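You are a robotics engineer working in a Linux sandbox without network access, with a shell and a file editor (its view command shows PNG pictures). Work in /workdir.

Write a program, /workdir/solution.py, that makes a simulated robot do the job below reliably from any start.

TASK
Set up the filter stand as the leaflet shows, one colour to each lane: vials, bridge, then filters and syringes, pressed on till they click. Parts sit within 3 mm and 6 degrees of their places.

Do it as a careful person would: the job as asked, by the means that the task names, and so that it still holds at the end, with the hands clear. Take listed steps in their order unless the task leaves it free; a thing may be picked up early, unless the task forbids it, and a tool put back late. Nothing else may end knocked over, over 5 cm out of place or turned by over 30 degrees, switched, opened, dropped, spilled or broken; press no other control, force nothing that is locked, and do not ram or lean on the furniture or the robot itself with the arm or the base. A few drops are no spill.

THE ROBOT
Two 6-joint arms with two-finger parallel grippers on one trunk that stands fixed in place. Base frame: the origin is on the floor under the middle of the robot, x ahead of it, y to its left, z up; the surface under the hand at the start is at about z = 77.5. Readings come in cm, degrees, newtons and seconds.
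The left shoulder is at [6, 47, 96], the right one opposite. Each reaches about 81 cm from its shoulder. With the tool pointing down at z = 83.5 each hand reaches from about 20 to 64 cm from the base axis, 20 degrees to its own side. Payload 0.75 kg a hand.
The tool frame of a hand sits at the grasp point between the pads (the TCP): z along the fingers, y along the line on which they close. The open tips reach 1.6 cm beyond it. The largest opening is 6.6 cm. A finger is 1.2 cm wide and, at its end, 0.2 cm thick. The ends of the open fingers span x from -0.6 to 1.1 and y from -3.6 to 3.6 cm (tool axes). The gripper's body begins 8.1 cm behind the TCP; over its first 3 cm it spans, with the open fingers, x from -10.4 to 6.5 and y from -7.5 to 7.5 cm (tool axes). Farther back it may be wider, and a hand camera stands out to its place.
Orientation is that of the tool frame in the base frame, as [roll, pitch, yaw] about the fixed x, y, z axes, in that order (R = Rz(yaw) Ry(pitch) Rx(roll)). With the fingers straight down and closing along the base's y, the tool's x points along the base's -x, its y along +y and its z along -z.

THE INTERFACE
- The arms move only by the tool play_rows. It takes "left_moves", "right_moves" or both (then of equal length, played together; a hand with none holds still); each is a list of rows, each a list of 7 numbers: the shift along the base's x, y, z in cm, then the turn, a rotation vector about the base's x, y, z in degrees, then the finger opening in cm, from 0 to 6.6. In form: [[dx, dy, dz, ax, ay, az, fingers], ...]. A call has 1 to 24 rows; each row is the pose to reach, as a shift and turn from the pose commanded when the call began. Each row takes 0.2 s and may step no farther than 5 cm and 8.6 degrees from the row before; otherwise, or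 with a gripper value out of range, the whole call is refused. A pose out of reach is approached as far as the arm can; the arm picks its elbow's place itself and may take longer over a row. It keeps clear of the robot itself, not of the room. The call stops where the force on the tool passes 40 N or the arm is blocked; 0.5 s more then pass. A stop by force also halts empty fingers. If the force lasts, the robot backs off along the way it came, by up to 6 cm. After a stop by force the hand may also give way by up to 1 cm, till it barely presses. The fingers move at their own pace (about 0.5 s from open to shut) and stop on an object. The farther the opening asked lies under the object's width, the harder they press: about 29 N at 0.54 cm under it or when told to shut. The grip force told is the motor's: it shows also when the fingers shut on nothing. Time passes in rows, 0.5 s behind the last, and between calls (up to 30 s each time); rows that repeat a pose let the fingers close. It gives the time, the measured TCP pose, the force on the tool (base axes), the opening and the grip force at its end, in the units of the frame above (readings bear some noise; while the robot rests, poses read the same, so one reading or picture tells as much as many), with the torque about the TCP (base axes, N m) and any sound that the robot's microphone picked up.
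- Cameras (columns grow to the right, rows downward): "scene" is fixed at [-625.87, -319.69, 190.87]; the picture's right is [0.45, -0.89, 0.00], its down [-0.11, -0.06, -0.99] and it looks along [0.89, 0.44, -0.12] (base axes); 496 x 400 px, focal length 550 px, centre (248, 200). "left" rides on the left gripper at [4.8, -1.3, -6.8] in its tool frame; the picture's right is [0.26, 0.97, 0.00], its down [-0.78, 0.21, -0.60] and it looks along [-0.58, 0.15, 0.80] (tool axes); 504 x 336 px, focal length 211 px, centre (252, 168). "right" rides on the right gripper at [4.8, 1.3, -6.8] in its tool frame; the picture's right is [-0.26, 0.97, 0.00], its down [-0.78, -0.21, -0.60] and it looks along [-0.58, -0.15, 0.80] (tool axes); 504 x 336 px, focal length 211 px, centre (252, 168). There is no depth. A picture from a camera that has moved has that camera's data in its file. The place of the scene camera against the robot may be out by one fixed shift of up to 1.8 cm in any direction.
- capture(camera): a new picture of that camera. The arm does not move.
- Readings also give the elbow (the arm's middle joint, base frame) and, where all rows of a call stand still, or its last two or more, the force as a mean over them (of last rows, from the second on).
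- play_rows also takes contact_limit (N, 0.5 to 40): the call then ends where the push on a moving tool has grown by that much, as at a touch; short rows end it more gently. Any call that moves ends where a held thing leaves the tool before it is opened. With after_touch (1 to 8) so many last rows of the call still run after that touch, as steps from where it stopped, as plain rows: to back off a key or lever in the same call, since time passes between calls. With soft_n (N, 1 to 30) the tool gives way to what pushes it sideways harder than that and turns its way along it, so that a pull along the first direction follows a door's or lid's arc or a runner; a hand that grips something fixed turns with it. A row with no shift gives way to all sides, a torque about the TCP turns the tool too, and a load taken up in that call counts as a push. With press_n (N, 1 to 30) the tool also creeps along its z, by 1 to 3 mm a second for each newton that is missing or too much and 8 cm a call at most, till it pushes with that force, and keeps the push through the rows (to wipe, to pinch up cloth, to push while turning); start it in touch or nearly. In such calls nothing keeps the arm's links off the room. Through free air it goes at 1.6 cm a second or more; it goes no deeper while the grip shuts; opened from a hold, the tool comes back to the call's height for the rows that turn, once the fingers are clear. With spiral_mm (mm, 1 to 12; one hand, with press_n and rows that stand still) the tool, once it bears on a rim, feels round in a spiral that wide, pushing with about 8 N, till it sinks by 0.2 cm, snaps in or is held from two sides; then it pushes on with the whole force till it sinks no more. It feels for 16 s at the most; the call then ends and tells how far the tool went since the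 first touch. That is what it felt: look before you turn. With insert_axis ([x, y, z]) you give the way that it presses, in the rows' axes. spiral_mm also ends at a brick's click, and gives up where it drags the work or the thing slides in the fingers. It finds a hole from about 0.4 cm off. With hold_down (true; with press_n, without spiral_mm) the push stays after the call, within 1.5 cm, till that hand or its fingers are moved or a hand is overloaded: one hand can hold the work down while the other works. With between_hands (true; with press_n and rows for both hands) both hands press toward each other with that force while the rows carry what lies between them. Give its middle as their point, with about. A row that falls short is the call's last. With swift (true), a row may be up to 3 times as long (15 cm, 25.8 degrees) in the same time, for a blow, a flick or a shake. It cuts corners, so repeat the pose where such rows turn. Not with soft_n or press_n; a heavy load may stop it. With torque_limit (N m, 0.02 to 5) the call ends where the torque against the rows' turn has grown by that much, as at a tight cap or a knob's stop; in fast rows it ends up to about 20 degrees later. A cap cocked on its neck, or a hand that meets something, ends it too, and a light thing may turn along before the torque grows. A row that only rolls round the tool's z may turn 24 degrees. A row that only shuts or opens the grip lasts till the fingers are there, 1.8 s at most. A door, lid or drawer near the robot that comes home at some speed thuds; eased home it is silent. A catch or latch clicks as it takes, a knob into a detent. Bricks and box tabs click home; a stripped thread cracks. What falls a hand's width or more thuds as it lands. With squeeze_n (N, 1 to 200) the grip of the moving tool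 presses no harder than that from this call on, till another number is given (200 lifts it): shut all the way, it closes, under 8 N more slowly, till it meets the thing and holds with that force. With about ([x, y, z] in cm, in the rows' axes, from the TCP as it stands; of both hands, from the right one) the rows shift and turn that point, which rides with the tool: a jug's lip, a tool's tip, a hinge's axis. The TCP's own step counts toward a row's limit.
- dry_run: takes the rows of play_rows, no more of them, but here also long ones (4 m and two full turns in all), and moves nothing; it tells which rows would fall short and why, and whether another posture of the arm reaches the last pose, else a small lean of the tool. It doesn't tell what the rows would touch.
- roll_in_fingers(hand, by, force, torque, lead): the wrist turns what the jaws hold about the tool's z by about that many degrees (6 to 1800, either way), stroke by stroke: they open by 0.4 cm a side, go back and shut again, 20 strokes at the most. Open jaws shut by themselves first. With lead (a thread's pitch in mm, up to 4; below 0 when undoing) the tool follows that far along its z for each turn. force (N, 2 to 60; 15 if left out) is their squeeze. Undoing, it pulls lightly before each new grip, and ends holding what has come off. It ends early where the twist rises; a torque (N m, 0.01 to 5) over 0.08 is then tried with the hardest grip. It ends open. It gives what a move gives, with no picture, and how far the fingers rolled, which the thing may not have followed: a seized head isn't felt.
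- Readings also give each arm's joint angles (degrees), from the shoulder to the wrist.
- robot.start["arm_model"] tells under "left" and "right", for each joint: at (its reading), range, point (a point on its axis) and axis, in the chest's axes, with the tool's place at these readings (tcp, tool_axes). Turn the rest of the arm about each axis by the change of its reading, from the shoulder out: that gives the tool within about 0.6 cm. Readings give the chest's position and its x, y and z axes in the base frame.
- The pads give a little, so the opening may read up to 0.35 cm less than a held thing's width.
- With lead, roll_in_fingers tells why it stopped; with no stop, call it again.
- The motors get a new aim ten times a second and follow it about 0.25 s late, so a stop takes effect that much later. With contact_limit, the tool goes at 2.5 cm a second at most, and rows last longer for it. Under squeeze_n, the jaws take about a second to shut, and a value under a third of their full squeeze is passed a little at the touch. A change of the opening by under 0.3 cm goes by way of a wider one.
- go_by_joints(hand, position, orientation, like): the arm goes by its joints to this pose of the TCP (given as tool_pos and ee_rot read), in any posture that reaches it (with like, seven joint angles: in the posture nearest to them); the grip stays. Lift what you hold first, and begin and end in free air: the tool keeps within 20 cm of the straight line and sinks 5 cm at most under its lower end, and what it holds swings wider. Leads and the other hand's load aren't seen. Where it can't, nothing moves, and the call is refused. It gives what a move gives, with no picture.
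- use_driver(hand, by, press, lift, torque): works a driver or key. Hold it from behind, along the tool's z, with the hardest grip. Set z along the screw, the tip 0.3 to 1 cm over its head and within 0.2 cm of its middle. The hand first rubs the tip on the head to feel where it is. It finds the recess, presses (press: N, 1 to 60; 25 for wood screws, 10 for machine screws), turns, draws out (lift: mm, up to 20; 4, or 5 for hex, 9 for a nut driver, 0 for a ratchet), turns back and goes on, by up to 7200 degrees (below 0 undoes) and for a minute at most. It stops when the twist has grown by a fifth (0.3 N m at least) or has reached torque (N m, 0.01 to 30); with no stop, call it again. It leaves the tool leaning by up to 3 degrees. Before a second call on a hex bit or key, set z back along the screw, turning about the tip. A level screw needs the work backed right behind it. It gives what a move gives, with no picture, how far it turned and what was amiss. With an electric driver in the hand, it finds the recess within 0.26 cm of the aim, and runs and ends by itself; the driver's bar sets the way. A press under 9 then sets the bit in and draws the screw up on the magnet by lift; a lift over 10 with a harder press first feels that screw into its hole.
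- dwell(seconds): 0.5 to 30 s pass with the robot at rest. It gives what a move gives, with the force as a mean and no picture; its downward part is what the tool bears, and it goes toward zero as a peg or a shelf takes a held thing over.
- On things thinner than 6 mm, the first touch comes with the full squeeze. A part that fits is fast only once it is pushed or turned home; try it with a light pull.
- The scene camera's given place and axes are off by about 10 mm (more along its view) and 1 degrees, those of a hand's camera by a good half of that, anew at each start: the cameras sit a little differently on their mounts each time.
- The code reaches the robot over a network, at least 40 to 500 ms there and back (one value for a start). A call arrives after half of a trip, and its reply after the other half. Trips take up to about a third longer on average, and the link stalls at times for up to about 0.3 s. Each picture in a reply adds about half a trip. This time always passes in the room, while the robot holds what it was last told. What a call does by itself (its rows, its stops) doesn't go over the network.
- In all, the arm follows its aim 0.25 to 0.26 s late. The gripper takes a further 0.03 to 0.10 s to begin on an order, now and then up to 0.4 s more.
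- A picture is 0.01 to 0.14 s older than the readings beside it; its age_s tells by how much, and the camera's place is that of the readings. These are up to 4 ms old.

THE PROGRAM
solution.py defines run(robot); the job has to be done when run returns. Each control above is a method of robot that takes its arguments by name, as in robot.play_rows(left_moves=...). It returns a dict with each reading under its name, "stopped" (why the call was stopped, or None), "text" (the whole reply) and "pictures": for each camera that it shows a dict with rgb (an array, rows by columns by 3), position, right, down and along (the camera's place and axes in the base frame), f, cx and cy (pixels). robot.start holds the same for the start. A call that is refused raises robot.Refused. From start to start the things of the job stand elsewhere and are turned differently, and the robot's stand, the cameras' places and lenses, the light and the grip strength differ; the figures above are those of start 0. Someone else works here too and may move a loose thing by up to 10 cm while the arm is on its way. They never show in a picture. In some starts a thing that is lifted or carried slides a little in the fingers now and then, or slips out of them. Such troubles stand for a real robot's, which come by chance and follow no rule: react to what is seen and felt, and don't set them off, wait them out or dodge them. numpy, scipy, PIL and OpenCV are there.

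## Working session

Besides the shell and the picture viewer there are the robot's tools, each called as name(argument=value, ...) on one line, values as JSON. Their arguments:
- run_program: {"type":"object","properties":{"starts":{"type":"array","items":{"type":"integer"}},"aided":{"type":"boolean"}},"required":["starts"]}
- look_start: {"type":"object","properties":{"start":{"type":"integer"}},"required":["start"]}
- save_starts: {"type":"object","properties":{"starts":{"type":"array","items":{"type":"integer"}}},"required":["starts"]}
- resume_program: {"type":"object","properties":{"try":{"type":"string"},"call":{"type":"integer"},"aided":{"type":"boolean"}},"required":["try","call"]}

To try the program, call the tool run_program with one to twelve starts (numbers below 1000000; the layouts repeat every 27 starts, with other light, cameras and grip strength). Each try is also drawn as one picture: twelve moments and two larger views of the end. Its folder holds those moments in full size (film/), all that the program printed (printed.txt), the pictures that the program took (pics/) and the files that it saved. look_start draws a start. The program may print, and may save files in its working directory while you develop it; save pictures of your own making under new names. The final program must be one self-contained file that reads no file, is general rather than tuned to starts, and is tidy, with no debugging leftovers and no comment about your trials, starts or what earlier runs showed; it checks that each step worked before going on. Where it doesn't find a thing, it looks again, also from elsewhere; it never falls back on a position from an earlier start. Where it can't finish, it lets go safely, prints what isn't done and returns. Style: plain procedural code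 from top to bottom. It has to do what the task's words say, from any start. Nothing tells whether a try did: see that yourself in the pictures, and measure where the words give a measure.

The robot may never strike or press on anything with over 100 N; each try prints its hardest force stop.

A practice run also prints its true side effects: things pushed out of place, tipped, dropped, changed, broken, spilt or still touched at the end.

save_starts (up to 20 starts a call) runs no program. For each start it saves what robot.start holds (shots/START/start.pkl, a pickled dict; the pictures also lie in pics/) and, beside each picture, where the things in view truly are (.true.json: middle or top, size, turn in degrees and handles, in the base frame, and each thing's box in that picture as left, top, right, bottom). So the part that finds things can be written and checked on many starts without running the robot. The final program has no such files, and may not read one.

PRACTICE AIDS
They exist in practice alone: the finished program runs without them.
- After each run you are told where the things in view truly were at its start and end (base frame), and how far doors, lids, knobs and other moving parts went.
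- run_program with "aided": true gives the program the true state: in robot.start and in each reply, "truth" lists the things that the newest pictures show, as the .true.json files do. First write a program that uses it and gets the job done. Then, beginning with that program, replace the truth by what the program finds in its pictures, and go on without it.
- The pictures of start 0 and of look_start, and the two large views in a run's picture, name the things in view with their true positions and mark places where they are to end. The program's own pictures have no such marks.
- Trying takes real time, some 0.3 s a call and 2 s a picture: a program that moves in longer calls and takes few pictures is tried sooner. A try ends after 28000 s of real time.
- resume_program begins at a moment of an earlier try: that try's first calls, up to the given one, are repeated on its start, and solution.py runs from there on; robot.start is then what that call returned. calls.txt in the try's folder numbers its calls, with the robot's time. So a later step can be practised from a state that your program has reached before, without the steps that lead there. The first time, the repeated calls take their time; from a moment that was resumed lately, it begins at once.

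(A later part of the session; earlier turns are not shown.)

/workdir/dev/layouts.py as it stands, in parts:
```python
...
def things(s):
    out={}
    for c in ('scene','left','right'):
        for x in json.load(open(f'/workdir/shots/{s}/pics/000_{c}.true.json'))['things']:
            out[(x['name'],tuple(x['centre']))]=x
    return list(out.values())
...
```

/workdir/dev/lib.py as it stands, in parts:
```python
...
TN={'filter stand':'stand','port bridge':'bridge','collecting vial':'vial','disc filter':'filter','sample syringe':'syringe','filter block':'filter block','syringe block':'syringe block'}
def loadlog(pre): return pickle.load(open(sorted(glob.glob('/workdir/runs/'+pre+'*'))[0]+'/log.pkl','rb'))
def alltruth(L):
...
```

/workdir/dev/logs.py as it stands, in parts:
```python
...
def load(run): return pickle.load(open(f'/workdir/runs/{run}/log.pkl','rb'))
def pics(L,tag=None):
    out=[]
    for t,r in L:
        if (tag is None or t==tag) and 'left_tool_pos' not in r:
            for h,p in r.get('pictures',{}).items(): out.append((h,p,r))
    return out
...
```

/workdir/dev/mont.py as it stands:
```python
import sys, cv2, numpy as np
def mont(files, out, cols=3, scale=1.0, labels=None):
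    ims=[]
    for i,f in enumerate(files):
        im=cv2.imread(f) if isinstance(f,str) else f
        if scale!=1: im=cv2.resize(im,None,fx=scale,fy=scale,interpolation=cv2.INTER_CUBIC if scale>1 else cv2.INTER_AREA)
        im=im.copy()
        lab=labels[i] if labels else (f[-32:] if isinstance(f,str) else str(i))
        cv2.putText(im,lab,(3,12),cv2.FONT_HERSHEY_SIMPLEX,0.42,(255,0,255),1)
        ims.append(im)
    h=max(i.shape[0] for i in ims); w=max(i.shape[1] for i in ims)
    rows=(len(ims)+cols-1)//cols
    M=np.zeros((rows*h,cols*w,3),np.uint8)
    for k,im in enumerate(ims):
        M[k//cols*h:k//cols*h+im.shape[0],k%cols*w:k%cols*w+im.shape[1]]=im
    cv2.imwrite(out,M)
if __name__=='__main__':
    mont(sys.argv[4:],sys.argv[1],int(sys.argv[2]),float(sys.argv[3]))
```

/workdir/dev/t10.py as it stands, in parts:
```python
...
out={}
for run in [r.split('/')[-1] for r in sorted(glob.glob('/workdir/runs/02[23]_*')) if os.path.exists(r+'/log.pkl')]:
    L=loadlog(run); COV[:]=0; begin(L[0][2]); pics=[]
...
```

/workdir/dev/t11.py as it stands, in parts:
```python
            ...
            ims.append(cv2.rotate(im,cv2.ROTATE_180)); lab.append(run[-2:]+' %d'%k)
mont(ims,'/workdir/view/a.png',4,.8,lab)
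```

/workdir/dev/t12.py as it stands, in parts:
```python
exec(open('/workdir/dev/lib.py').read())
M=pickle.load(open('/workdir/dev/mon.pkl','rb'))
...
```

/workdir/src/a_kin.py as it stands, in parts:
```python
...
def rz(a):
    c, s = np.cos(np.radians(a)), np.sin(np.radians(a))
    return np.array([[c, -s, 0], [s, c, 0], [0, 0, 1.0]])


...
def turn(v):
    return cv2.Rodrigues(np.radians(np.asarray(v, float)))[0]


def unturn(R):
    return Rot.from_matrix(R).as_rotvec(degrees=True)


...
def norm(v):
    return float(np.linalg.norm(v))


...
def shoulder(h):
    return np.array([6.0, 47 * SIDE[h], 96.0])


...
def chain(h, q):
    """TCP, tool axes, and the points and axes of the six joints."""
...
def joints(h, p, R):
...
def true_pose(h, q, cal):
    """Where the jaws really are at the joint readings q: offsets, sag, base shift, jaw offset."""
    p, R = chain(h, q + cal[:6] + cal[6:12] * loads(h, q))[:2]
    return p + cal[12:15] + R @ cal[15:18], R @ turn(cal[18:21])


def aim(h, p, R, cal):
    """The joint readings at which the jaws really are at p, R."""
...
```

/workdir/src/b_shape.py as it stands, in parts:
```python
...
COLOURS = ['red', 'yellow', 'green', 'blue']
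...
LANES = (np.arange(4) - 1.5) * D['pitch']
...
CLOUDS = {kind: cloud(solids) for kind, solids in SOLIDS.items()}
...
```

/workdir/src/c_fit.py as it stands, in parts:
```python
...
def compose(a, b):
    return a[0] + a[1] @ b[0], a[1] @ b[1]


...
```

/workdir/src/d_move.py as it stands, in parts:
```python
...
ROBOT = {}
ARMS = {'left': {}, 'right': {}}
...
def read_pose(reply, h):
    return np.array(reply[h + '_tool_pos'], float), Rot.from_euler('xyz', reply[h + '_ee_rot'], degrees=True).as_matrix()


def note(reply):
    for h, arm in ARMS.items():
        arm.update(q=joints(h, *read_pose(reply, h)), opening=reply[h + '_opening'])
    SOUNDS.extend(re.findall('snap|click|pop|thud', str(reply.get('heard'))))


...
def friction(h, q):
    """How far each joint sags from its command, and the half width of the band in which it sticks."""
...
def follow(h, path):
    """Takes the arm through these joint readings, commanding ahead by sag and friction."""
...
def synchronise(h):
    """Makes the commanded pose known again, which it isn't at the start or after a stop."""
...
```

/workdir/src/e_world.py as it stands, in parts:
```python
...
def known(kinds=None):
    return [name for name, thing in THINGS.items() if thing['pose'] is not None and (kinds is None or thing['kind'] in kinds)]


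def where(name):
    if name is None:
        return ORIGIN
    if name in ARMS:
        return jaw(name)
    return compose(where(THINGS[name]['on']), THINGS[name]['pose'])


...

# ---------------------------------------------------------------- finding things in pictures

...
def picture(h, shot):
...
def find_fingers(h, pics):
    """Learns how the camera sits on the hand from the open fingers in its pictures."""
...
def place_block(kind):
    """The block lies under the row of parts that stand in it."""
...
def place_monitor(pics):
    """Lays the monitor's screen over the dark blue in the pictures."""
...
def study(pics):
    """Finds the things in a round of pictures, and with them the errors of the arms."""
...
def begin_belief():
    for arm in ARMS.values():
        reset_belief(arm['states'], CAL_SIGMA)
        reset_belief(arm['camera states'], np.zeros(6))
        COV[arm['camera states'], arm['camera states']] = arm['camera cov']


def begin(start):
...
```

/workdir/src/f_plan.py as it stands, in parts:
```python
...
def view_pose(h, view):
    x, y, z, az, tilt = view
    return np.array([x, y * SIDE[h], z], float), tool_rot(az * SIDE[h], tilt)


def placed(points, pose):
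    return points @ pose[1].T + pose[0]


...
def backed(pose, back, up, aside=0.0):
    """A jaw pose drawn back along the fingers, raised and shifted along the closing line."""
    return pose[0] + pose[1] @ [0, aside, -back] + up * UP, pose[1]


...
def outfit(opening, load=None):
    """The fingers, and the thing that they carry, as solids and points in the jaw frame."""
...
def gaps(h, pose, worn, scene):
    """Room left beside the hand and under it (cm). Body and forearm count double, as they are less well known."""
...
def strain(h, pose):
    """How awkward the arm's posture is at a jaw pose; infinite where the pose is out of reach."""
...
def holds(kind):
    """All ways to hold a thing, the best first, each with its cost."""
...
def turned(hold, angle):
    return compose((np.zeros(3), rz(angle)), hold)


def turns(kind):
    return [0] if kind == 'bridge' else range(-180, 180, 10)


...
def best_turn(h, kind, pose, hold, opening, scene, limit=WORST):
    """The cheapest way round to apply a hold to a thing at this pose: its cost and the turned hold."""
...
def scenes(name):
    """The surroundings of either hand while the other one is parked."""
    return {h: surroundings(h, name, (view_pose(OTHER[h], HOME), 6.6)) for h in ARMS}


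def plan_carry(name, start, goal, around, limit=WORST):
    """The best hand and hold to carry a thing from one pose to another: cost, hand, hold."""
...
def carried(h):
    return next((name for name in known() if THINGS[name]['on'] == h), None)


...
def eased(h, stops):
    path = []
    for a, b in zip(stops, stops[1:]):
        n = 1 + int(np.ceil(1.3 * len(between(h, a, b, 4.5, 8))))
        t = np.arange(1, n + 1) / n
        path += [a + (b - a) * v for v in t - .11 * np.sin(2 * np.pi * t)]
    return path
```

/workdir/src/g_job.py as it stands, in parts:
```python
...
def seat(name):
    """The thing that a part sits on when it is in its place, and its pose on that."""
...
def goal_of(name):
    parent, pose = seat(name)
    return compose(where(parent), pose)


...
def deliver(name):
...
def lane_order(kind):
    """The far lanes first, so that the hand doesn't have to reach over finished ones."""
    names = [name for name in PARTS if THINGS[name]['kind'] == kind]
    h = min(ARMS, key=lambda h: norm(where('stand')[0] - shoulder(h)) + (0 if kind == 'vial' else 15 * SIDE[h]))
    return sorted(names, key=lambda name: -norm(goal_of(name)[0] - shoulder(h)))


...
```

```bash
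cd /workdir && cat > dev/lay2.py <<'E'
from layouts import things
from collections import Counter
for s in range(27):
    t=things(s); c=Counter(x['name'] for x in t)
    print(s,[c[n] for n in('filter stand','port bridge','collecting vial','disc filter','sample syringe','filter block','syringe block','monitor')],[n for n in c if n not in('filter stand','port bridge','collecting vial','disc filter','sample syringe','filter block','syringe block','monitor')])
for x in things(0): print(x)
E
cd dev && python3 lay2.py
```

```text
0 [1, 1, 4, 4, 4, 1, 1, 0] []
1 [1, 1, 4, 4, 4, 1, 0, 0] ['vial tray']
2 [1, 1, 3, 4, 4, 1, 1, 0] ['vial tray']
3 [1, 1, 4, 4, 4, 1, 1, 0] []
4 [1, 1, 4, 3, 1, 1, 0, 1] ['vial tray']
5 [1, 1, 2, 4, 4, 1, 1, 0] ['vial tray']
6 [1, 1, 4, 4, 2, 1, 1, 1] []
7 [1, 1, 3, 3, 2, 0, 0, 1] []
8 [1, 1, 1, 4, 4, 1, 1, 1] ['vial tray']
9 [1, 1, 4, 4, 4, 1, 1, 0] []
10 [1, 1, 3, 2, 0, 0, 0, 1] ['vial tray']
11 [1, 1, 3, 4, 4, 1, 1, 0] ['vial tray']
12 [1, 1, 4, 2, 1, 0, 0, 1] ['vial tray']
13 [1, 1, 3, 4, 4, 1, 1, 1] []
14 [1, 1, 4, 2, 4, 1, 1, 1] ['vial tray']
15 [1, 1, 4, 4, 4, 1, 1, 0] []
16 [1, 1, 4, 4, 4, 1, 1, 0] []
17 [1, 1, 4, 4, 4, 1, 1, 0] []
18 [1, 1, 4, 4, 0, 1, 1, 1] []
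19 [1, 1, 4, 4, 4, 1, 0, 0] ['vial tray']
20 [1, 1, 4, 4, 4, 1, 0, 0] ['vial tray']
21 [1, 1, 4, 4, 4, 1, 1, 0] []
22 [1, 1, 2, 4, 3, 1, 1, 1] ['vial tray']
23 [1, 1, 4, 3, 4, 1, 0, 1] ['vial tray']
24 [1, 1, 3, 4, 4, 1, 1, 1] []
25 [1, 1, 4, 4, 4, 1, 1, 0] []
26 [1, 1, 4, 4, 4, 1, 1, 0] []
{'name': 'filter stand', 'centre': [59.4, 15.6, 82.5], 'size': [26.0, 10.0, 10.1], 'yaw': 9.0, 'tilt': 0, 'foot_top_z': [77.5, 87.6], 'box': [392, 105, 450, 136]}
{'name': 'port bridge', 'centre': [27.5, 21.3, 79.3], 'size': [25.2, 3.2, 3.6], 'yaw': 100.0, 'tilt': 0, 'foot_top_z': [77.5, 81.1], 'box': [378, 0, 450, 32]}
{'name': 'collecting vial', 'centre': [28.6, 42.9, 80.3], 'size': [2.8, 2.8, 5.7], 'yaw': 114.0, 'tilt': 0, 'foot_top_z': [77.5, 83.2]}
{'name': 'collecting vial', 'centre': [36.0, 28.6, 80.3], 'size': [2.8, 2.8, 5.7], 'yaw': -139.0, 'tilt': 0, 'foot_top_z': [77.5, 83.2]}
{'name': 'collecting vial', 'centre': [50.9, 30.3, 80.3], 'size': [2.8, 2.8, 5.7], 'yaw': -89.0, 'tilt': 0, 'foot_top_z': [77.5, 83.2]}
{'name': 'collecting vial', 'centre': [31.6, 52.0, 80.3], 'size': [2.8, 2.8, 5.7], 'yaw': -123.0, 'tilt': 0, 'foot_top_z': [77.5, 83.2]}
{'name': 'disc filter', 'centre': [32.7, -4.7, 79.9], 'size': [3.3, 3.3, 2.8], 'yaw': -69.0, 'tilt': 0, 'foot_top_z': [78.5, 81.3], 'box': [280, 70, 303, 95]}
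{'name': 'sample syringe', 'centre': [47.1, -16.1, 84.4], 'size': [2.6, 2.6, 12.2], 'yaw': -112.0, 'tilt': 0, 'foot_top_z': [78.3, 90.5], 'box': [246, 179, 261, 221]}
{'name': 'disc filter', 'centre': [36.3, -14.4, 79.9], 'size': [3.3, 3.3, 2.8], 'yaw': -69.0, 'tilt': 0, 'foot_top_z': [78.5, 81.3], 'box': [230, 115, 250, 135]}
{'name': 'sample syringe', 'centre': [49.1, -11.3, 84.4], 'size': [2.6, 2.6, 12.2], 'yaw': -112.0, 'tilt': 0, 'foot_top_z': [78.3, 90.5], 'box': [276, 180, 292, 221]}
{'name': 'disc filter', 'centre': [30.9, 0.2, 79.9], 'size': [3.3, 3.3, 2.8], 'yaw': -69.0, 'tilt': 0, 'foot_top_z': [78.5, 81.3], 'box': [309, 43, 335, 70]}
{'name': 'sample syringe', 'centre': [52.9, -1.6, 84.4], 'size': [2.6, 2.6, 12.2], 'yaw': -112.0, 'tilt': 0, 'foot_top_z': [78.3, 90.5], 'box': [331, 180, 358, 222]}
{'name': 'disc filter', 'centre': [34.5, -9.5, 79.9], 'size': [3.3, 3.3, 2.8], 'yaw': -69.0, 'tilt': 0, 'foot_top_z': [78.5, 81.3], 'box': [254, 94, 275, 116]}
{'name': 'sample syringe', 'centre': [51.0, -6.4, 84.4], 'size': [2.6, 2.6, 12.2], 'yaw': -112.0, 'tilt': 0, 'foot_top_z': [78.3, 90.5], 'box': [303, 180, 325, 222]}
{'name': 'filter block', 'centre': [33.6, -7.1, 78.5], 'size': [21.2, 6.4, 2.0], 'yaw': -69.0, 'tilt': 0, 'foot_top_z': [77.5, 79.5], 'box': [215, 19, 350, 146]}
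{'name': 'syringe block', 'centre': [50.0, -8.9, 79.9], 'size': [21.2, 6.4, 4.8], 'yaw': -112.0, 'tilt': 0, 'foot_top_z': [77.5, 82.3], 'box': [238, 155, 352, 197]}
```

```bash
cd /workdir && cat > dev/beliefs.py <<'E'
exec(open('/workdir/dev/lib.py').read())
from layouts import things
out=pickle.load(open('/workdir/dev/lay.pkl','rb')) if os.path.exists('/workdir/dev/lay.pkl') else {}
for run in [r.split('/')[-1] for r in sorted(glob.glob('/workdir/runs/02[23]_*')) if os.path.exists(r+'/log.pkl')]:
    L=loadlog(run); COV[:]=0; begin(L[0][2]); pics=[]
    for n,kw,r in L[1:]:
        if n=='capture': pics.append(picture(kw['camera'],r['pictures'][kw['camera']]))
        else: note(r)
    for h in ARMS: find_fingers(h,[p for p in pics if p['hand']==h])
    begin_belief(); study(pics); place_monitor(pics)
    for k in('filter','syringe'): place_block(k)
    out[int(run.split('start')[1])%27]={n:where(n) for n in known()}
for s in range(27):
    t=things(s); g=lambda n:[x for x in t if x['name']==n]
    if s in out or [len(g(n)) for n in('collecting vial','disc filter','sample syringe')]!=[4,4,4]: continue
    begin(L[0][2])
    P=lambda x,yaw=True:(np.r_[x['centre'][:2],x['foot_top_z'][0]],rz(x['yaw'] if yaw else 0))
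    put('stand',None,P(g('filter stand')[0]),np.zeros(6)); put('bridge',None,P(g('port bridge')[0]),np.zeros(6))
    for c,x in zip(COLOURS,g('collecting vial')): put(c+' vial',None,P(x,0),np.zeros(6))
    for c,x in zip(['green','red','blue','yellow'],sorted(g('disc filter'),key=lambda x:-x['centre'][1])): put(c+' filter',None,P(x,0),np.zeros(6))
    for c,x in zip(['green','blue','yellow','red'],sorted(g('sample syringe'),key=lambda x:-x['centre'][1])): put(c+' syringe',None,P(x,0),np.zeros(6))
    for k in('filter','syringe'): place_block(k)
    out[s]={n:where(n) for n in known()}
pickle.dump(out,open('/workdir/dev/lay.pkl','wb')); print(sorted(out))
E
python3 dev/beliefs.py
cat > dev/fake.py <<'E'
exec(open('/workdir/dev/lib.py').read())
LAY=pickle.load(open('/workdir/dev/lay.pkl','rb'))
START=pickle.load(open('/workdir/shots/0/start.pkl','rb'))
class Fake:
    class Refused(Exception): pass
    def __init__(s):
        s.start=START; s.cmd={h:joints(h,*read_pose(START,h)) for h in ARMS}; s.q={h:v.copy() for h,v in s.cmd.items()}; s.op={h:6.6 for h in ARMS}; s.t=0; s.calls=0; s.pics=0; s.trace=[]
    def reply(s,heard=None):
        r=dict(stopped=None,text='',heard=heard)
        for h in ARMS:
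            p,R=chain(h,s.q[h])[:2]; r[h+'_tool_pos']=p; r[h+'_ee_rot']=Rot.from_matrix(R).as_euler('xyz',degrees=True); r[h+'_opening']=s.op[h]
        return r
    def go(s,h,q):
        s.cmd[h]=q; sag,band=friction(h,q); s.q[h]=np.clip(s.q[h],q+sag-band,q+sag+band); s.trace.append((h,s.q[h].copy()))
    def go_by_joints(s,hand,position,orientation,like):
        s.go(hand,joints(hand,np.array(position),Rot.from_euler('xyz',orientation,degrees=True).as_matrix())); s.t+=1; return s.reply()
    def play_rows(s,**kw):
        heard=None; s.calls+=1
        for h in ARMS:
            rows=kw.get(h+'_moves')
            if rows:
                p,R=chain(h,s.cmd[h])[:2]; last=np.zeros(7); s.t+=.5+.2*len(rows)+.3
                for r in rows:
                    r=np.array(r); assert norm(r[:3]-last[:3])<=5 and norm(unturn(turn(r[3:6])@turn(last[3:6]).T))<=8.6,(r,last); last=r
                    s.go(h,joints(h,p+r[:3],turn(r[3:6])@R))
                P=chain(h,s.q[h])[0]; s.op[h]=r[6]
                near=[n for n in known() if THINGS[n]['kind'] in GRIPS]
                n=carried(h) or min(near,key=lambda n:norm(placed(CLOUDS[THINGS[n]['kind']],where(n))-P).min() if 0 else np.linalg.norm(placed(CLOUDS[THINGS[n]['kind']],where(n))-P,axis=1).min())
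                if r[6]==0: s.op[h]=GRIPS[THINGS[n]['kind']]['width']
                if carried(h) and THINGS[n]['kind'] in('filter','syringe') and THINGS[seat(n)[0]]['on']:
                    g=compose(true_pose(h,s.q[h],ARMS[h]['cal']),THINGS[n]['pose'])[0]-goal_of(n)[0]
                    if norm(g[:2])<.25 and g[2]<.1: heard='snap'
        return s.reply(heard)
def look(h,wanted=None):
    ROBOT['it'].pics+=1; ROBOT['it'].t+=.5
    ARMS[h]['picture']=dict(hand=h,lens=np.array([211,252,168.]),q=ARMS[h]['q'])
    return set(known())
def setup(s):
    ROBOT['it']=Fake(); begin(START)
    for h,arm in ARMS.items():
        follow(h, eased(h, [arm['q'], aim(h, *view_pose(h, HOME), arm['cal'])])); synchronise(h)
    for n,p in LAY[s].items(): put(n,None,p,np.zeros(6))
E
cat > dev/f1.py <<'E'
exec(open('/workdir/dev/fake.py').read())
for s in [int(a) for a in sys.argv[1:]] or sorted(LAY):
    setup(s); t0=time.time(); out=[]
    for kind in ('vial', 'bridge', 'filter', 'syringe'):
        for name in ['bridge'] if kind == 'bridge' else lane_order(kind):
            t=time.time(); c,h,hold=plan_carry(name,where(name),goal_of(name),scenes(name)); t=time.time()-t
            ok=deliver(name)
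            out.append('%s%s:%s%.0f%s'%(name[0],kind[0],(h or '-')[0].upper(),c,'' if ok else '!'))
            if not ok:
                put(name,*seat(name),np.zeros(6))
                for h,arm in ARMS.items(): arm['grip']=6.6; follow(h,[aim(h, *view_pose(h, HOME), arm['cal'])])
    print(s,' '.join(out),'cpu %.0f t %.0f calls %d pics %d'%(time.time()-t0,ROBOT['it'].t,ROBOT['it'].calls,ROBOT['it'].pics),flush=True)
E
timeout 500 python3 dev/f1.py 1 2 0
```

```text
[0, 1, 2, 3, 4, 6, 7, 8, 9, 10, 11, 13, 15, 16, 17, 18, 19, 20, 21, 22, 24, 25, 26]Traceback (most recent call last):
  File "/workdir/dev/f1.py", line 3, in <module>
    setup(s); t0=time.time(); out=[]
    ~~~~~^^^
  File "<string>", line 41, in setup
  File "/workdir/src/d_move.py", line 71, in follow
    return play(h, commands + commands[-1:])
  File "/workdir/src/d_move.py", line 54, in play
    reply = ROBOT['it'].play_rows(**{h + '_moves': rows})
  File "<string>", line 28, in play_rows
ValueError: min() iterable argument is empty
```

```bash
cd /workdir && python3 - <<'E'
s=open('dev/fake.py').read()
s=s.replace("""    for h,arm in ARMS.items():
        follow(h, eased(h, [arm['q'], aim(h, *view_pose(h, HOME), arm['cal'])])); synchronise(h)
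    for n,p in LAY[s].items(): put(n,None,p,np.zeros(6))
""","""    for n,p in LAY[s].items(): put(n,None,p,np.zeros(6))
    for h,arm in ARMS.items():
        follow(h, eased(h, [arm['q'], aim(h, *view_pose(h, HOME), arm['cal'])])); synchronise(h)
""")
open('dev/fake.py','w').write(s)
E
timeout 500 python3 dev/f1.py 1 2 0
```

```text
1 rv:-40! yv:L5 gv:L19 bv:R4 bb:-40! rf:R5 yf:R2 gf:R1 bf:R1 rs:R1 ys:R3 gs:-40! bs:R2 cpu 8 t 420 calls 185 pics 50
2 bv:-40! gv:L6 yv:L3 rv:L4 bb:L3 rf:R8 yf:R6 gf:R4 bf:R3 rs:R24! ys:R10 gs:R1 bs:R2 cpu 26 t 509 calls 206 pics 57
0 bv:L0 gv:L1 yv:L3 rv:L2 bb:L2 bf:L2 gf:L2 yf:L8 rf:L0 bs:L7 gs:L2 ys:L2 rs:R15 cpu 8 t 507 calls 220 pics 65
```

```bash
cd /workdir && (timeout 550 python3 dev/f1.py 3 4 6 7 8 9 10 11 13 15 > /tmp/a.txt 2>&1 & timeout 550 python3 dev/f1.py 16 17 18 19 20 21 22 24 25 26 > /tmp/b.txt 2>&1; wait; cat /tmp/a.txt /tmp/b.txt)
```

```text
3 bv:L0 gv:L1 yv:L5 rv:L2 bb:L0 bf:L1 gf:L1 yf:L3 rf:L0 bs:L8 gs:L4 ys:L3 rs:L8 cpu 16 t 532 calls 223 pics 65
4 rv:L0 yv:L1 gv:L4 bv:L3 bb:L0 bf:-40! gf:R5 yf:R5 rf:R2 bs:-40! gs:R4 ys:R2 rs:R9 cpu 8 t 432 calls 184 pics 55
6 bv:L0 gv:L1 yv:L2 rv:L2 bb:-40! rf:L1 yf:-40! gf:L1 bf:L3 rs:-40! ys:-40! gs:L1 bs:-40! cpu 5 t 345 calls 144 pics 40
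7 rv:-40! yv:L3 gv:L4 bv:L4 bb:-40! bf:R6 gf:R5 yf:R5 rf:R4 bs:R16 gs:R2 ys:R4 rs:R5 cpu 10 t 476 calls 199 pics 54
8 rv:R0 yv:R1 gv:R6 bv:-40! bb:R0 rf:R1 yf:R2 gf:R2 bf:R1 rs:-40! ys:R9 gs:R4 bs:R3 cpu 13 t 460 calls 195 pics 55
9 bv:L1 gv:L1 yv:L2 rv:L3 bb:L0 bf:L1 gf:L1 yf:L1 rf:L0 bs:L8 gs:L3 ys:L1 rs:L4 cpu 14 t 540 calls 223 pics 65
10 bv:L0 gv:L1 yv:L3 rv:L2 bb:L0 bf:L1 gf:L2 yf:L3 rf:L0 bs:R16 gs:L1 ys:-40! rs:-40! cpu 9 t 451 calls 189 pics 55
11 bv:R1 gv:R5 yv:L10 rv:L4 bb:R3 bf:R3 gf:R2 yf:R2 rf:R0 bs:R6 gs:R2 ys:R2 rs:R3 cpu 10 t 515 calls 220 pics 65
13 rv:R3 yv:L2 gv:L3 bv:L4 bb:L4 bf:R6 gf:R4 yf:R2 rf:R0 bs:R9 gs:R7 ys:R3 rs:R2 cpu 10 t 502 calls 217 pics 65
15 bv:L9 gv:L7 yv:L11 rv:-40! bb:R2 bf:R14 gf:R4 yf:R2 rf:R0 bs:R14 gs:R7 ys:R2 rs:R1 cpu 8 t 481 calls 208 pics 60
16 bv:L4 gv:L9 yv:R3 rv:-40! bb:L3 bf:R5 gf:R3 yf:R2 rf:R1 bs:R15 gs:R10 ys:R2 rs:R1 cpu 8 t 465 calls 203 pics 60
17 rv:L1 yv:L2 gv:L2 bv:L2 bb:L0 rf:L1 yf:L12 gf:L1 bf:L1 rs:R8 ys:-40! gs:L1 bs:L5 cpu 11 t 490 calls 204 pics 60
18 bv:L2 gv:L1 yv:L2 rv:L4 bb:L0 bf:L1 gf:L1 yf:L7 rf:L0 bs:R10 gs:L1 ys:L5 rs:-40! cpu 12 t 484 calls 203 pics 60
19 bv:L4 gv:-40! yv:R4 rv:-40! bb:R2 bf:R2 gf:R2 yf:R1 rf:R1 bs:R8 gs:R6 ys:R2 rs:R1 cpu 8 t 438 calls 195 pics 54
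20 rv:R0 yv:L4 gv:L4 bv:L9 bb:R0 rf:R1 yf:R2 gf:R1 bf:R1 rs:R1 ys:R2 gs:R2 bs:R2 cpu 10 t 534 calls 225 pics 65
21 bv:L1 gv:L1 yv:L3 rv:L2 bb:L0 bf:L0 gf:L1 yf:L3 rf:L0 bs:L10 gs:L2 ys:L1 rs:-40! cpu 11 t 465 calls 202 pics 60
22 rv:-40! yv:L3 gv:L3 bv:L4 bb:R7 rf:R2 yf:R3 gf:R2 bf:R1 rs:R15 ys:R10 gs:R2 bs:R1 cpu 11 t 494 calls 211 pics 60
24 rv:L1 yv:L1 gv:L2 bv:L2 bb:L0 bf:L7 gf:L2 yf:-40! rf:L2 bs:-40! gs:L5 ys:-40! rs:-40! cpu 6 t 353 calls 150 pics 45
25 rv:L0 yv:L1 gv:L3 bv:L2 bb:L0 bf:-40! gf:L2 yf:R6 rf:R3 bs:-40! gs:R6 ys:R5 rs:R2 cpu 7 t 451 calls 189 pics 55
26 rv:L0 yv:L1 gv:L3 bv:L2 bb:L0 rf:L3 yf:L8 gf:L1 bf:L1 rs:-40! ys:-40! gs:L2 bs:L1 cpu 6 t 424 calls 185 pics 55
```

```bash
cd /workdir && cat > dev/f2.py <<'E'
exec(open('/workdir/dev/fake.py').read())
ims=[]
for s in sorted(LAY):
    setup(s); im=np.full((300,520,3),255,np.uint8); X=lambda p:(int(260-p[1]*3.2),int(290-p[0]*3.6*1))
    X=lambda p:(int(260-p[1]*3.4),int(295-p[0]*3.4))
    for h in ARMS:
        for r in(30,60,70): cv2.circle(im,X(shoulder(h)),int(r*3.4),(220,220,220),1)
    for n in known():
        k=THINGS[n]['kind']; P=placed(CLOUDS[k],where(n)); col=[(0,0,255),(0,200,230),(0,170,0),(255,0,0)][THINGS[n]['colour']] if THINGS[n]['colour'] is not None else (90,90,90)
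        cv2.polylines(im,[cv2.convexHull(np.array([X(p) for p in P]))],True,col,2 if k=='vial' else 1)
        if k in PATCH:
            for i,x in enumerate(LANES): cv2.circle(im,X(placed(np.array([x,PATCH[k][0],0]),where(n))),2,[(0,0,255),(0,200,230),(0,170,0),(255,0,0)][i],-1)
    cv2.putText(im,str(s),(5,20),0,.7,(0,0,0),2); ims.append(im[:260,40:500])
    cv2.putText(ims[-1],str(s),(5,20),0,.7,(0,0,0),2)
while len(ims)%4: ims.append(ims[0]*0)
cv2.imwrite('/workdir/view/a.png',np.vstack([np.hstack(ims[i:i+4]) for i in range(0,len(ims),4)]))
E
python3 dev/f2.py
```

```text
(no output)
```

View /workdir/view/a.png

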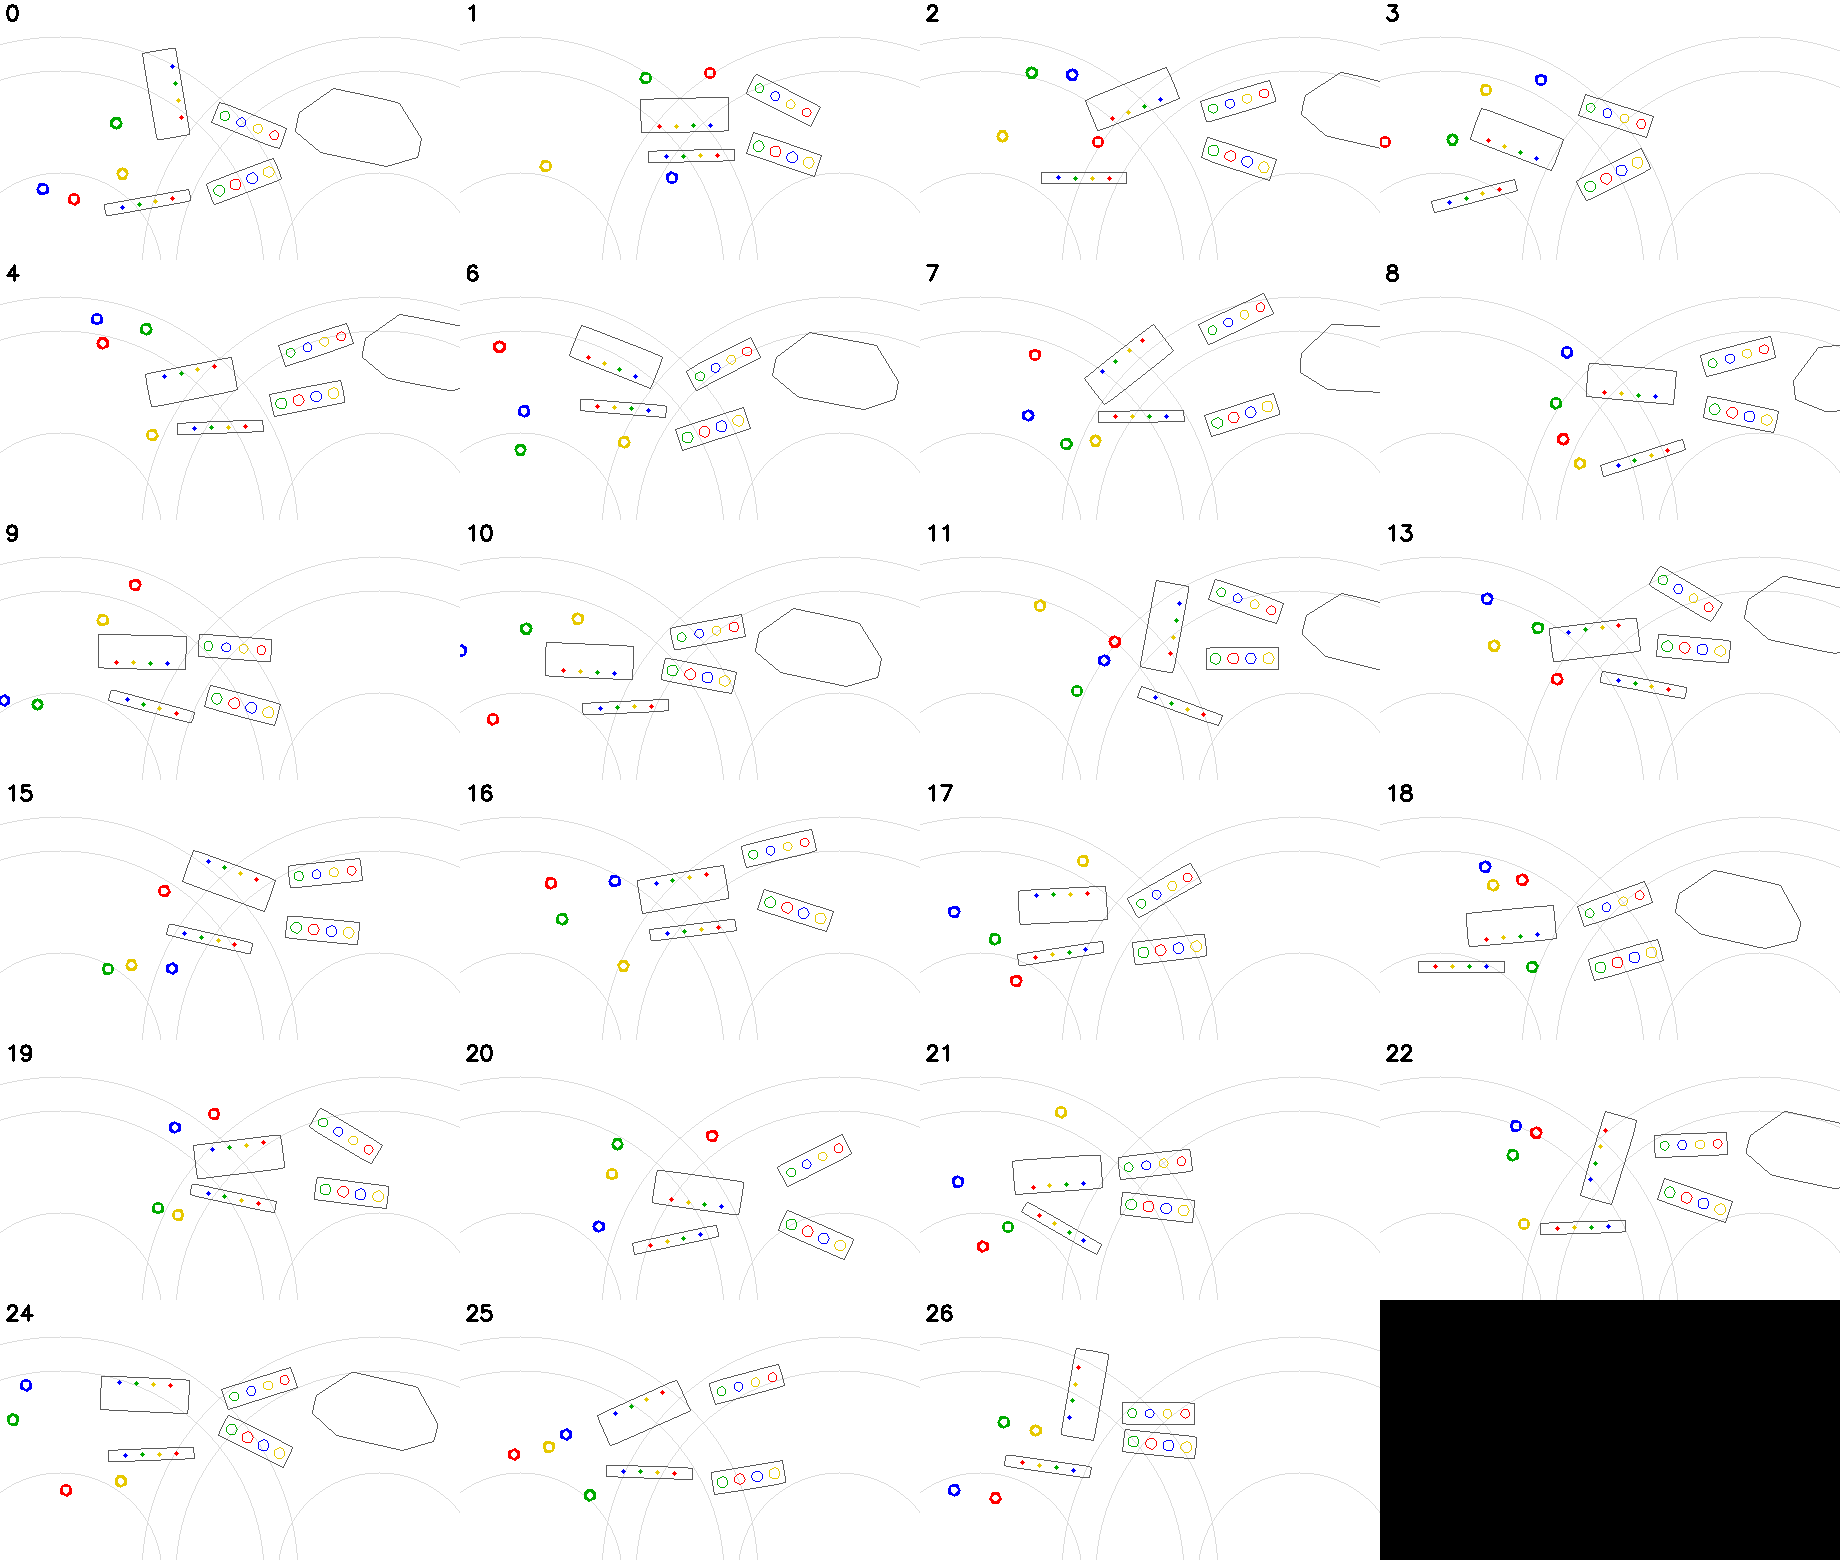

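```bash
cd /workdir && cat > dev/f3.py <<'E'
exec(open('/workdir/dev/fake.py').read())
def why(h,kind,pose,hold,opening,scene):
    c=best_turn(h,kind,pose,hold,opening,scene,200)[0]
    if np.isfinite(c): return '%3.0f'%c
    g=GRIPS[kind]; ok=[a for a in turns(kind) if all(np.isfinite(strain(h,backed(compose(pose,turned(hold,a)),*b))) for b in((0,.5),(4,g['up']),(0,g['lift'])))]
    if not ok: return '  .'
    G=[np.min([gaps(h,backed(compose(pose,turned(hold,a)),*b),outfit(opening),scene) for b in((0,.5),(4,g['up']),(0,g['lift']),(2,g['up']/2))],0) for a in ok]
    G=max(G,key=lambda v:v.min())
    return '%s%2.0f'%('su'[G.argmin()],-G.min()*10)
for s in [int(a) for a in sys.argv[1:]] or sorted(LAY):
    setup(s)
    for kind in ('vial', 'bridge', 'filter', 'syringe'):
        for name in ['bridge'] if kind == 'bridge' else lane_order(kind):
            S=scenes(name); c,h,hold=plan_carry(name,where(name),goal_of(name),S)
            if c>12:
                H=holds(kind)
                if kind=='bridge': H=H[:14]
                print(s,'%-14s %2.0f'%(name,c),' | '.join(w+h[0].upper()+' '+' '.join(why(h,kind,p,hd,GRIPS[kind][o],S[h]) for _,hd in H) for h in ARMS for w,p,o in(('pick',where(name),'wide'),('put',goal_of(name),'loose'))))
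            put(name,*seat(name),np.zeros(6))
E
python3 dev/f3.py
```

```text
0 red syringe    15 pickL   .   .   . | putL   1   1   1 | pickR   2   3  11 | putR   .   .   3
1 red vial       40 pickL   .   .   .   .   . | putL   3   6   4   .   3 | pickR   .   . s 5   . s 7 | putR   .   .   3   . s-1
1 green vial     19 pickL  10   .   1   .   3 | putL   9   . s-3   . s 1 | pickR   .   .   .   .   . | putR   3   3   5   . s 1
1 bridge         40 pickL   .   0   .   .   .   0   0   .   0   .   .   .   .   0 | putL   .   .   .   .   .   .   .   .   .   .   .   .   .   . | pickR   0   .   0   0   0   .   .   0   .   0   0   1   0   . | putR   .   .   .   .   .   .   .   .   .   .   .   .   .   3
1 green syringe  40 pickL   .   .   . | putL s 3  10   6 | pickR s 0 s 1 s 1 | putR   0   1   2
2 blue vial      40 pickL   0   1   8   .  13 | putL   .   .   .   .   . | pickR   .   .   .   .   . | putR s-1   .   6   .   5
2 red syringe    24 pickL   .   .   . | putL   0   1   1 | pickR s 7  22 s 5 | putR   .   2   2
4 blue filter    40 pickL   .   .   .   .   . | putL   0   0   0   1   1 | pickR   1   2   1   4   7 | putR   .   .   .   .   .
4 blue syringe   40 pickL   .   .   . | putL   0   1   1 | pickR s 2 s 1 s 0 | putR   .   .   3
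6 bridge         40 pickL   0   0   0   0   0   0   0   0   0   0   0   0   0   0 | putL   .   .   .   .   .   .   .   .   .   .   .   .   .   . | pickR   .   .   .   .   .   .   .   .   .   .   .   .   .   . | putR   .   .   .   .   .   .   .   .   .   .   .   .   .   .
6 yellow filter  40 pickL   .   .   . s-4 s-1 | putL   0   0   2   2   2 | pickR   2   2   1   3   3 | putR   .   .   .   .   .
6 red syringe    40 pickL   .   .   . | putL   1   1   1 | pickR s 7 s 7 s 6 | putR   .   .   .
6 yellow syringe 40 pickL   .   .   . | putL   1   1   2 | pickR s 2  15 s-0 | putR   .   .   .
6 blue syringe   40 pickL   .   .   . | putL   1   1   1 | pickR   1   2   7 | putR   .   .   .
7 red vial       40 pickL   0   0   0   0   2 | putL   .   .   .   .   . | pickR   .   .   .   .   . | putR   .   .   6   .   8
7 bridge         40 pickL   1   .   0   .   2   .   .   0   .   2  11   .   0   . | putL   .   .   .   .   .   1   .   .   .   .   .   .   .   0 | pickR   .   0   .   0   .   0   0   .   0   .   .   0   .   0 | putR   .   .   .   .   .   .   .   .   .   .   .   .   .   .
7 blue syringe   16 pickL   .   .   . | putL   1   1   1 | pickR s-0 s-1  13 | putR   2   1   1
8 blue vial      40 pickL   0   1   1   .   4 | putL   .   .   .   .   . | pickR   .   .   .   .   . | putR   4   2   5   0   6
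8 red syringe    40 pickL   .   .   . | putL   0   1   1 | pickR s10 s 5 s10 | putR   0   1   1
10 blue syringe   16 pickL s 1 s-1 s 7 | putL   0   1   1 | pickR   6   6  12 | putR   .   .   4
10 yellow syringe 40 pickL   .   .   . | putL   0   1   1 | pickR   1   2   9 | putR   .   .   .
10 red syringe    40 pickL   .   .   . | putL   0   1   1 | pickR   5   9   7 | putR   .   .   .
15 red vial       40 pickL   0   0   1   0   3 | putL   .   .   .   .   . | pickR   .   .   .   .   . | putR   5   7   8   .  11
15 blue filter    14 pickL   .   .   .   .   . | putL   .   0   .   0   0 | pickR   1   1   1   3   6 | putR   .   .   .   .   6
15 blue syringe   14 pickL   .   .   . | putL   0   1   1 | pickR  11  10  13 | putR   .   3   2
16 red vial       40 pickL   0   0   0   0   3 | putL   .   .   .   .   . | pickR   .   .   .   .   . | putR   3   8  10   . s-1
16 blue syringe   15 pickL   .   .   . | putL   0   1   1 | pickR s-1  14  15 | putR   1   1   1
17 yellow syringe 40 pickL   .   .   . | putL   1   2   3 | pickR   2   6  10 | putR   .   .   .
18 red syringe    40 pickL   .   .   . | putL   0   1   1 | pickR   3   3   6 | putR   .   .   .
19 green vial     40 pickL   0   0   0   0   2 | putL s-1   . s 1   . s 2 | pickR   .   . s-1   . s 2 | putR   1   0   8   . s-0
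19 red vial       40 pickL   .   .   .   .   . | putL   .   .   .   .   . | pickR   .   .   .   .   . | putR   3   3   4   5   9
21 red syringe    40 pickL   .   .   . | putL   0   1   1 | pickR   1   1   2 | putR   .   .   .
22 red vial       40 pickL   0   0   1   .   3 | putL   .   .   .   .   . | pickR   .   .   .   .   . | putR   0   .   3   . s-1
22 red syringe    15 pickL   .   .   . | putL   .   3   2 | pickR s-1  14  15 | putR   0   1   2
24 yellow filter  40 pickL   .   .   .   .   . | putL   0   1   1   1   1 | pickR   1   2   2   3   3 | putR   .   .   .   .   .
24 blue syringe   40 pickL   .   .   . | putL   1   1   1 | pickR   9   9  13 | putR   .   .   .
24 yellow syringe 40 pickL   .   .   . | putL   1   1   1 | pickR   1   2   8 | putR   .   .   .
24 red syringe    40 pickL   .   .   . | putL   1   1   1 | pickR   3   4   8 | putR   .   .   .
25 blue filter    40 pickL   .   .   .   .   . | putL   0   0   0   1   1 | pickR   1   1   1   3   6 | putR   .   .   .   .   .
25 blue syringe   40 pickL   .   .   . | putL   0   1   1 | pickR  10  10  11 | putR   .   .   .
26 red syringe    40 pickL   .   .   . | putL   0   1   1 | pickR   1   1   1 | putR   .   .   .
26 yellow syringe 40 pickL s 8 s 8 s 7 | putL   0   1   1 | pickR   3   4   9 | putR   .   .   .
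```

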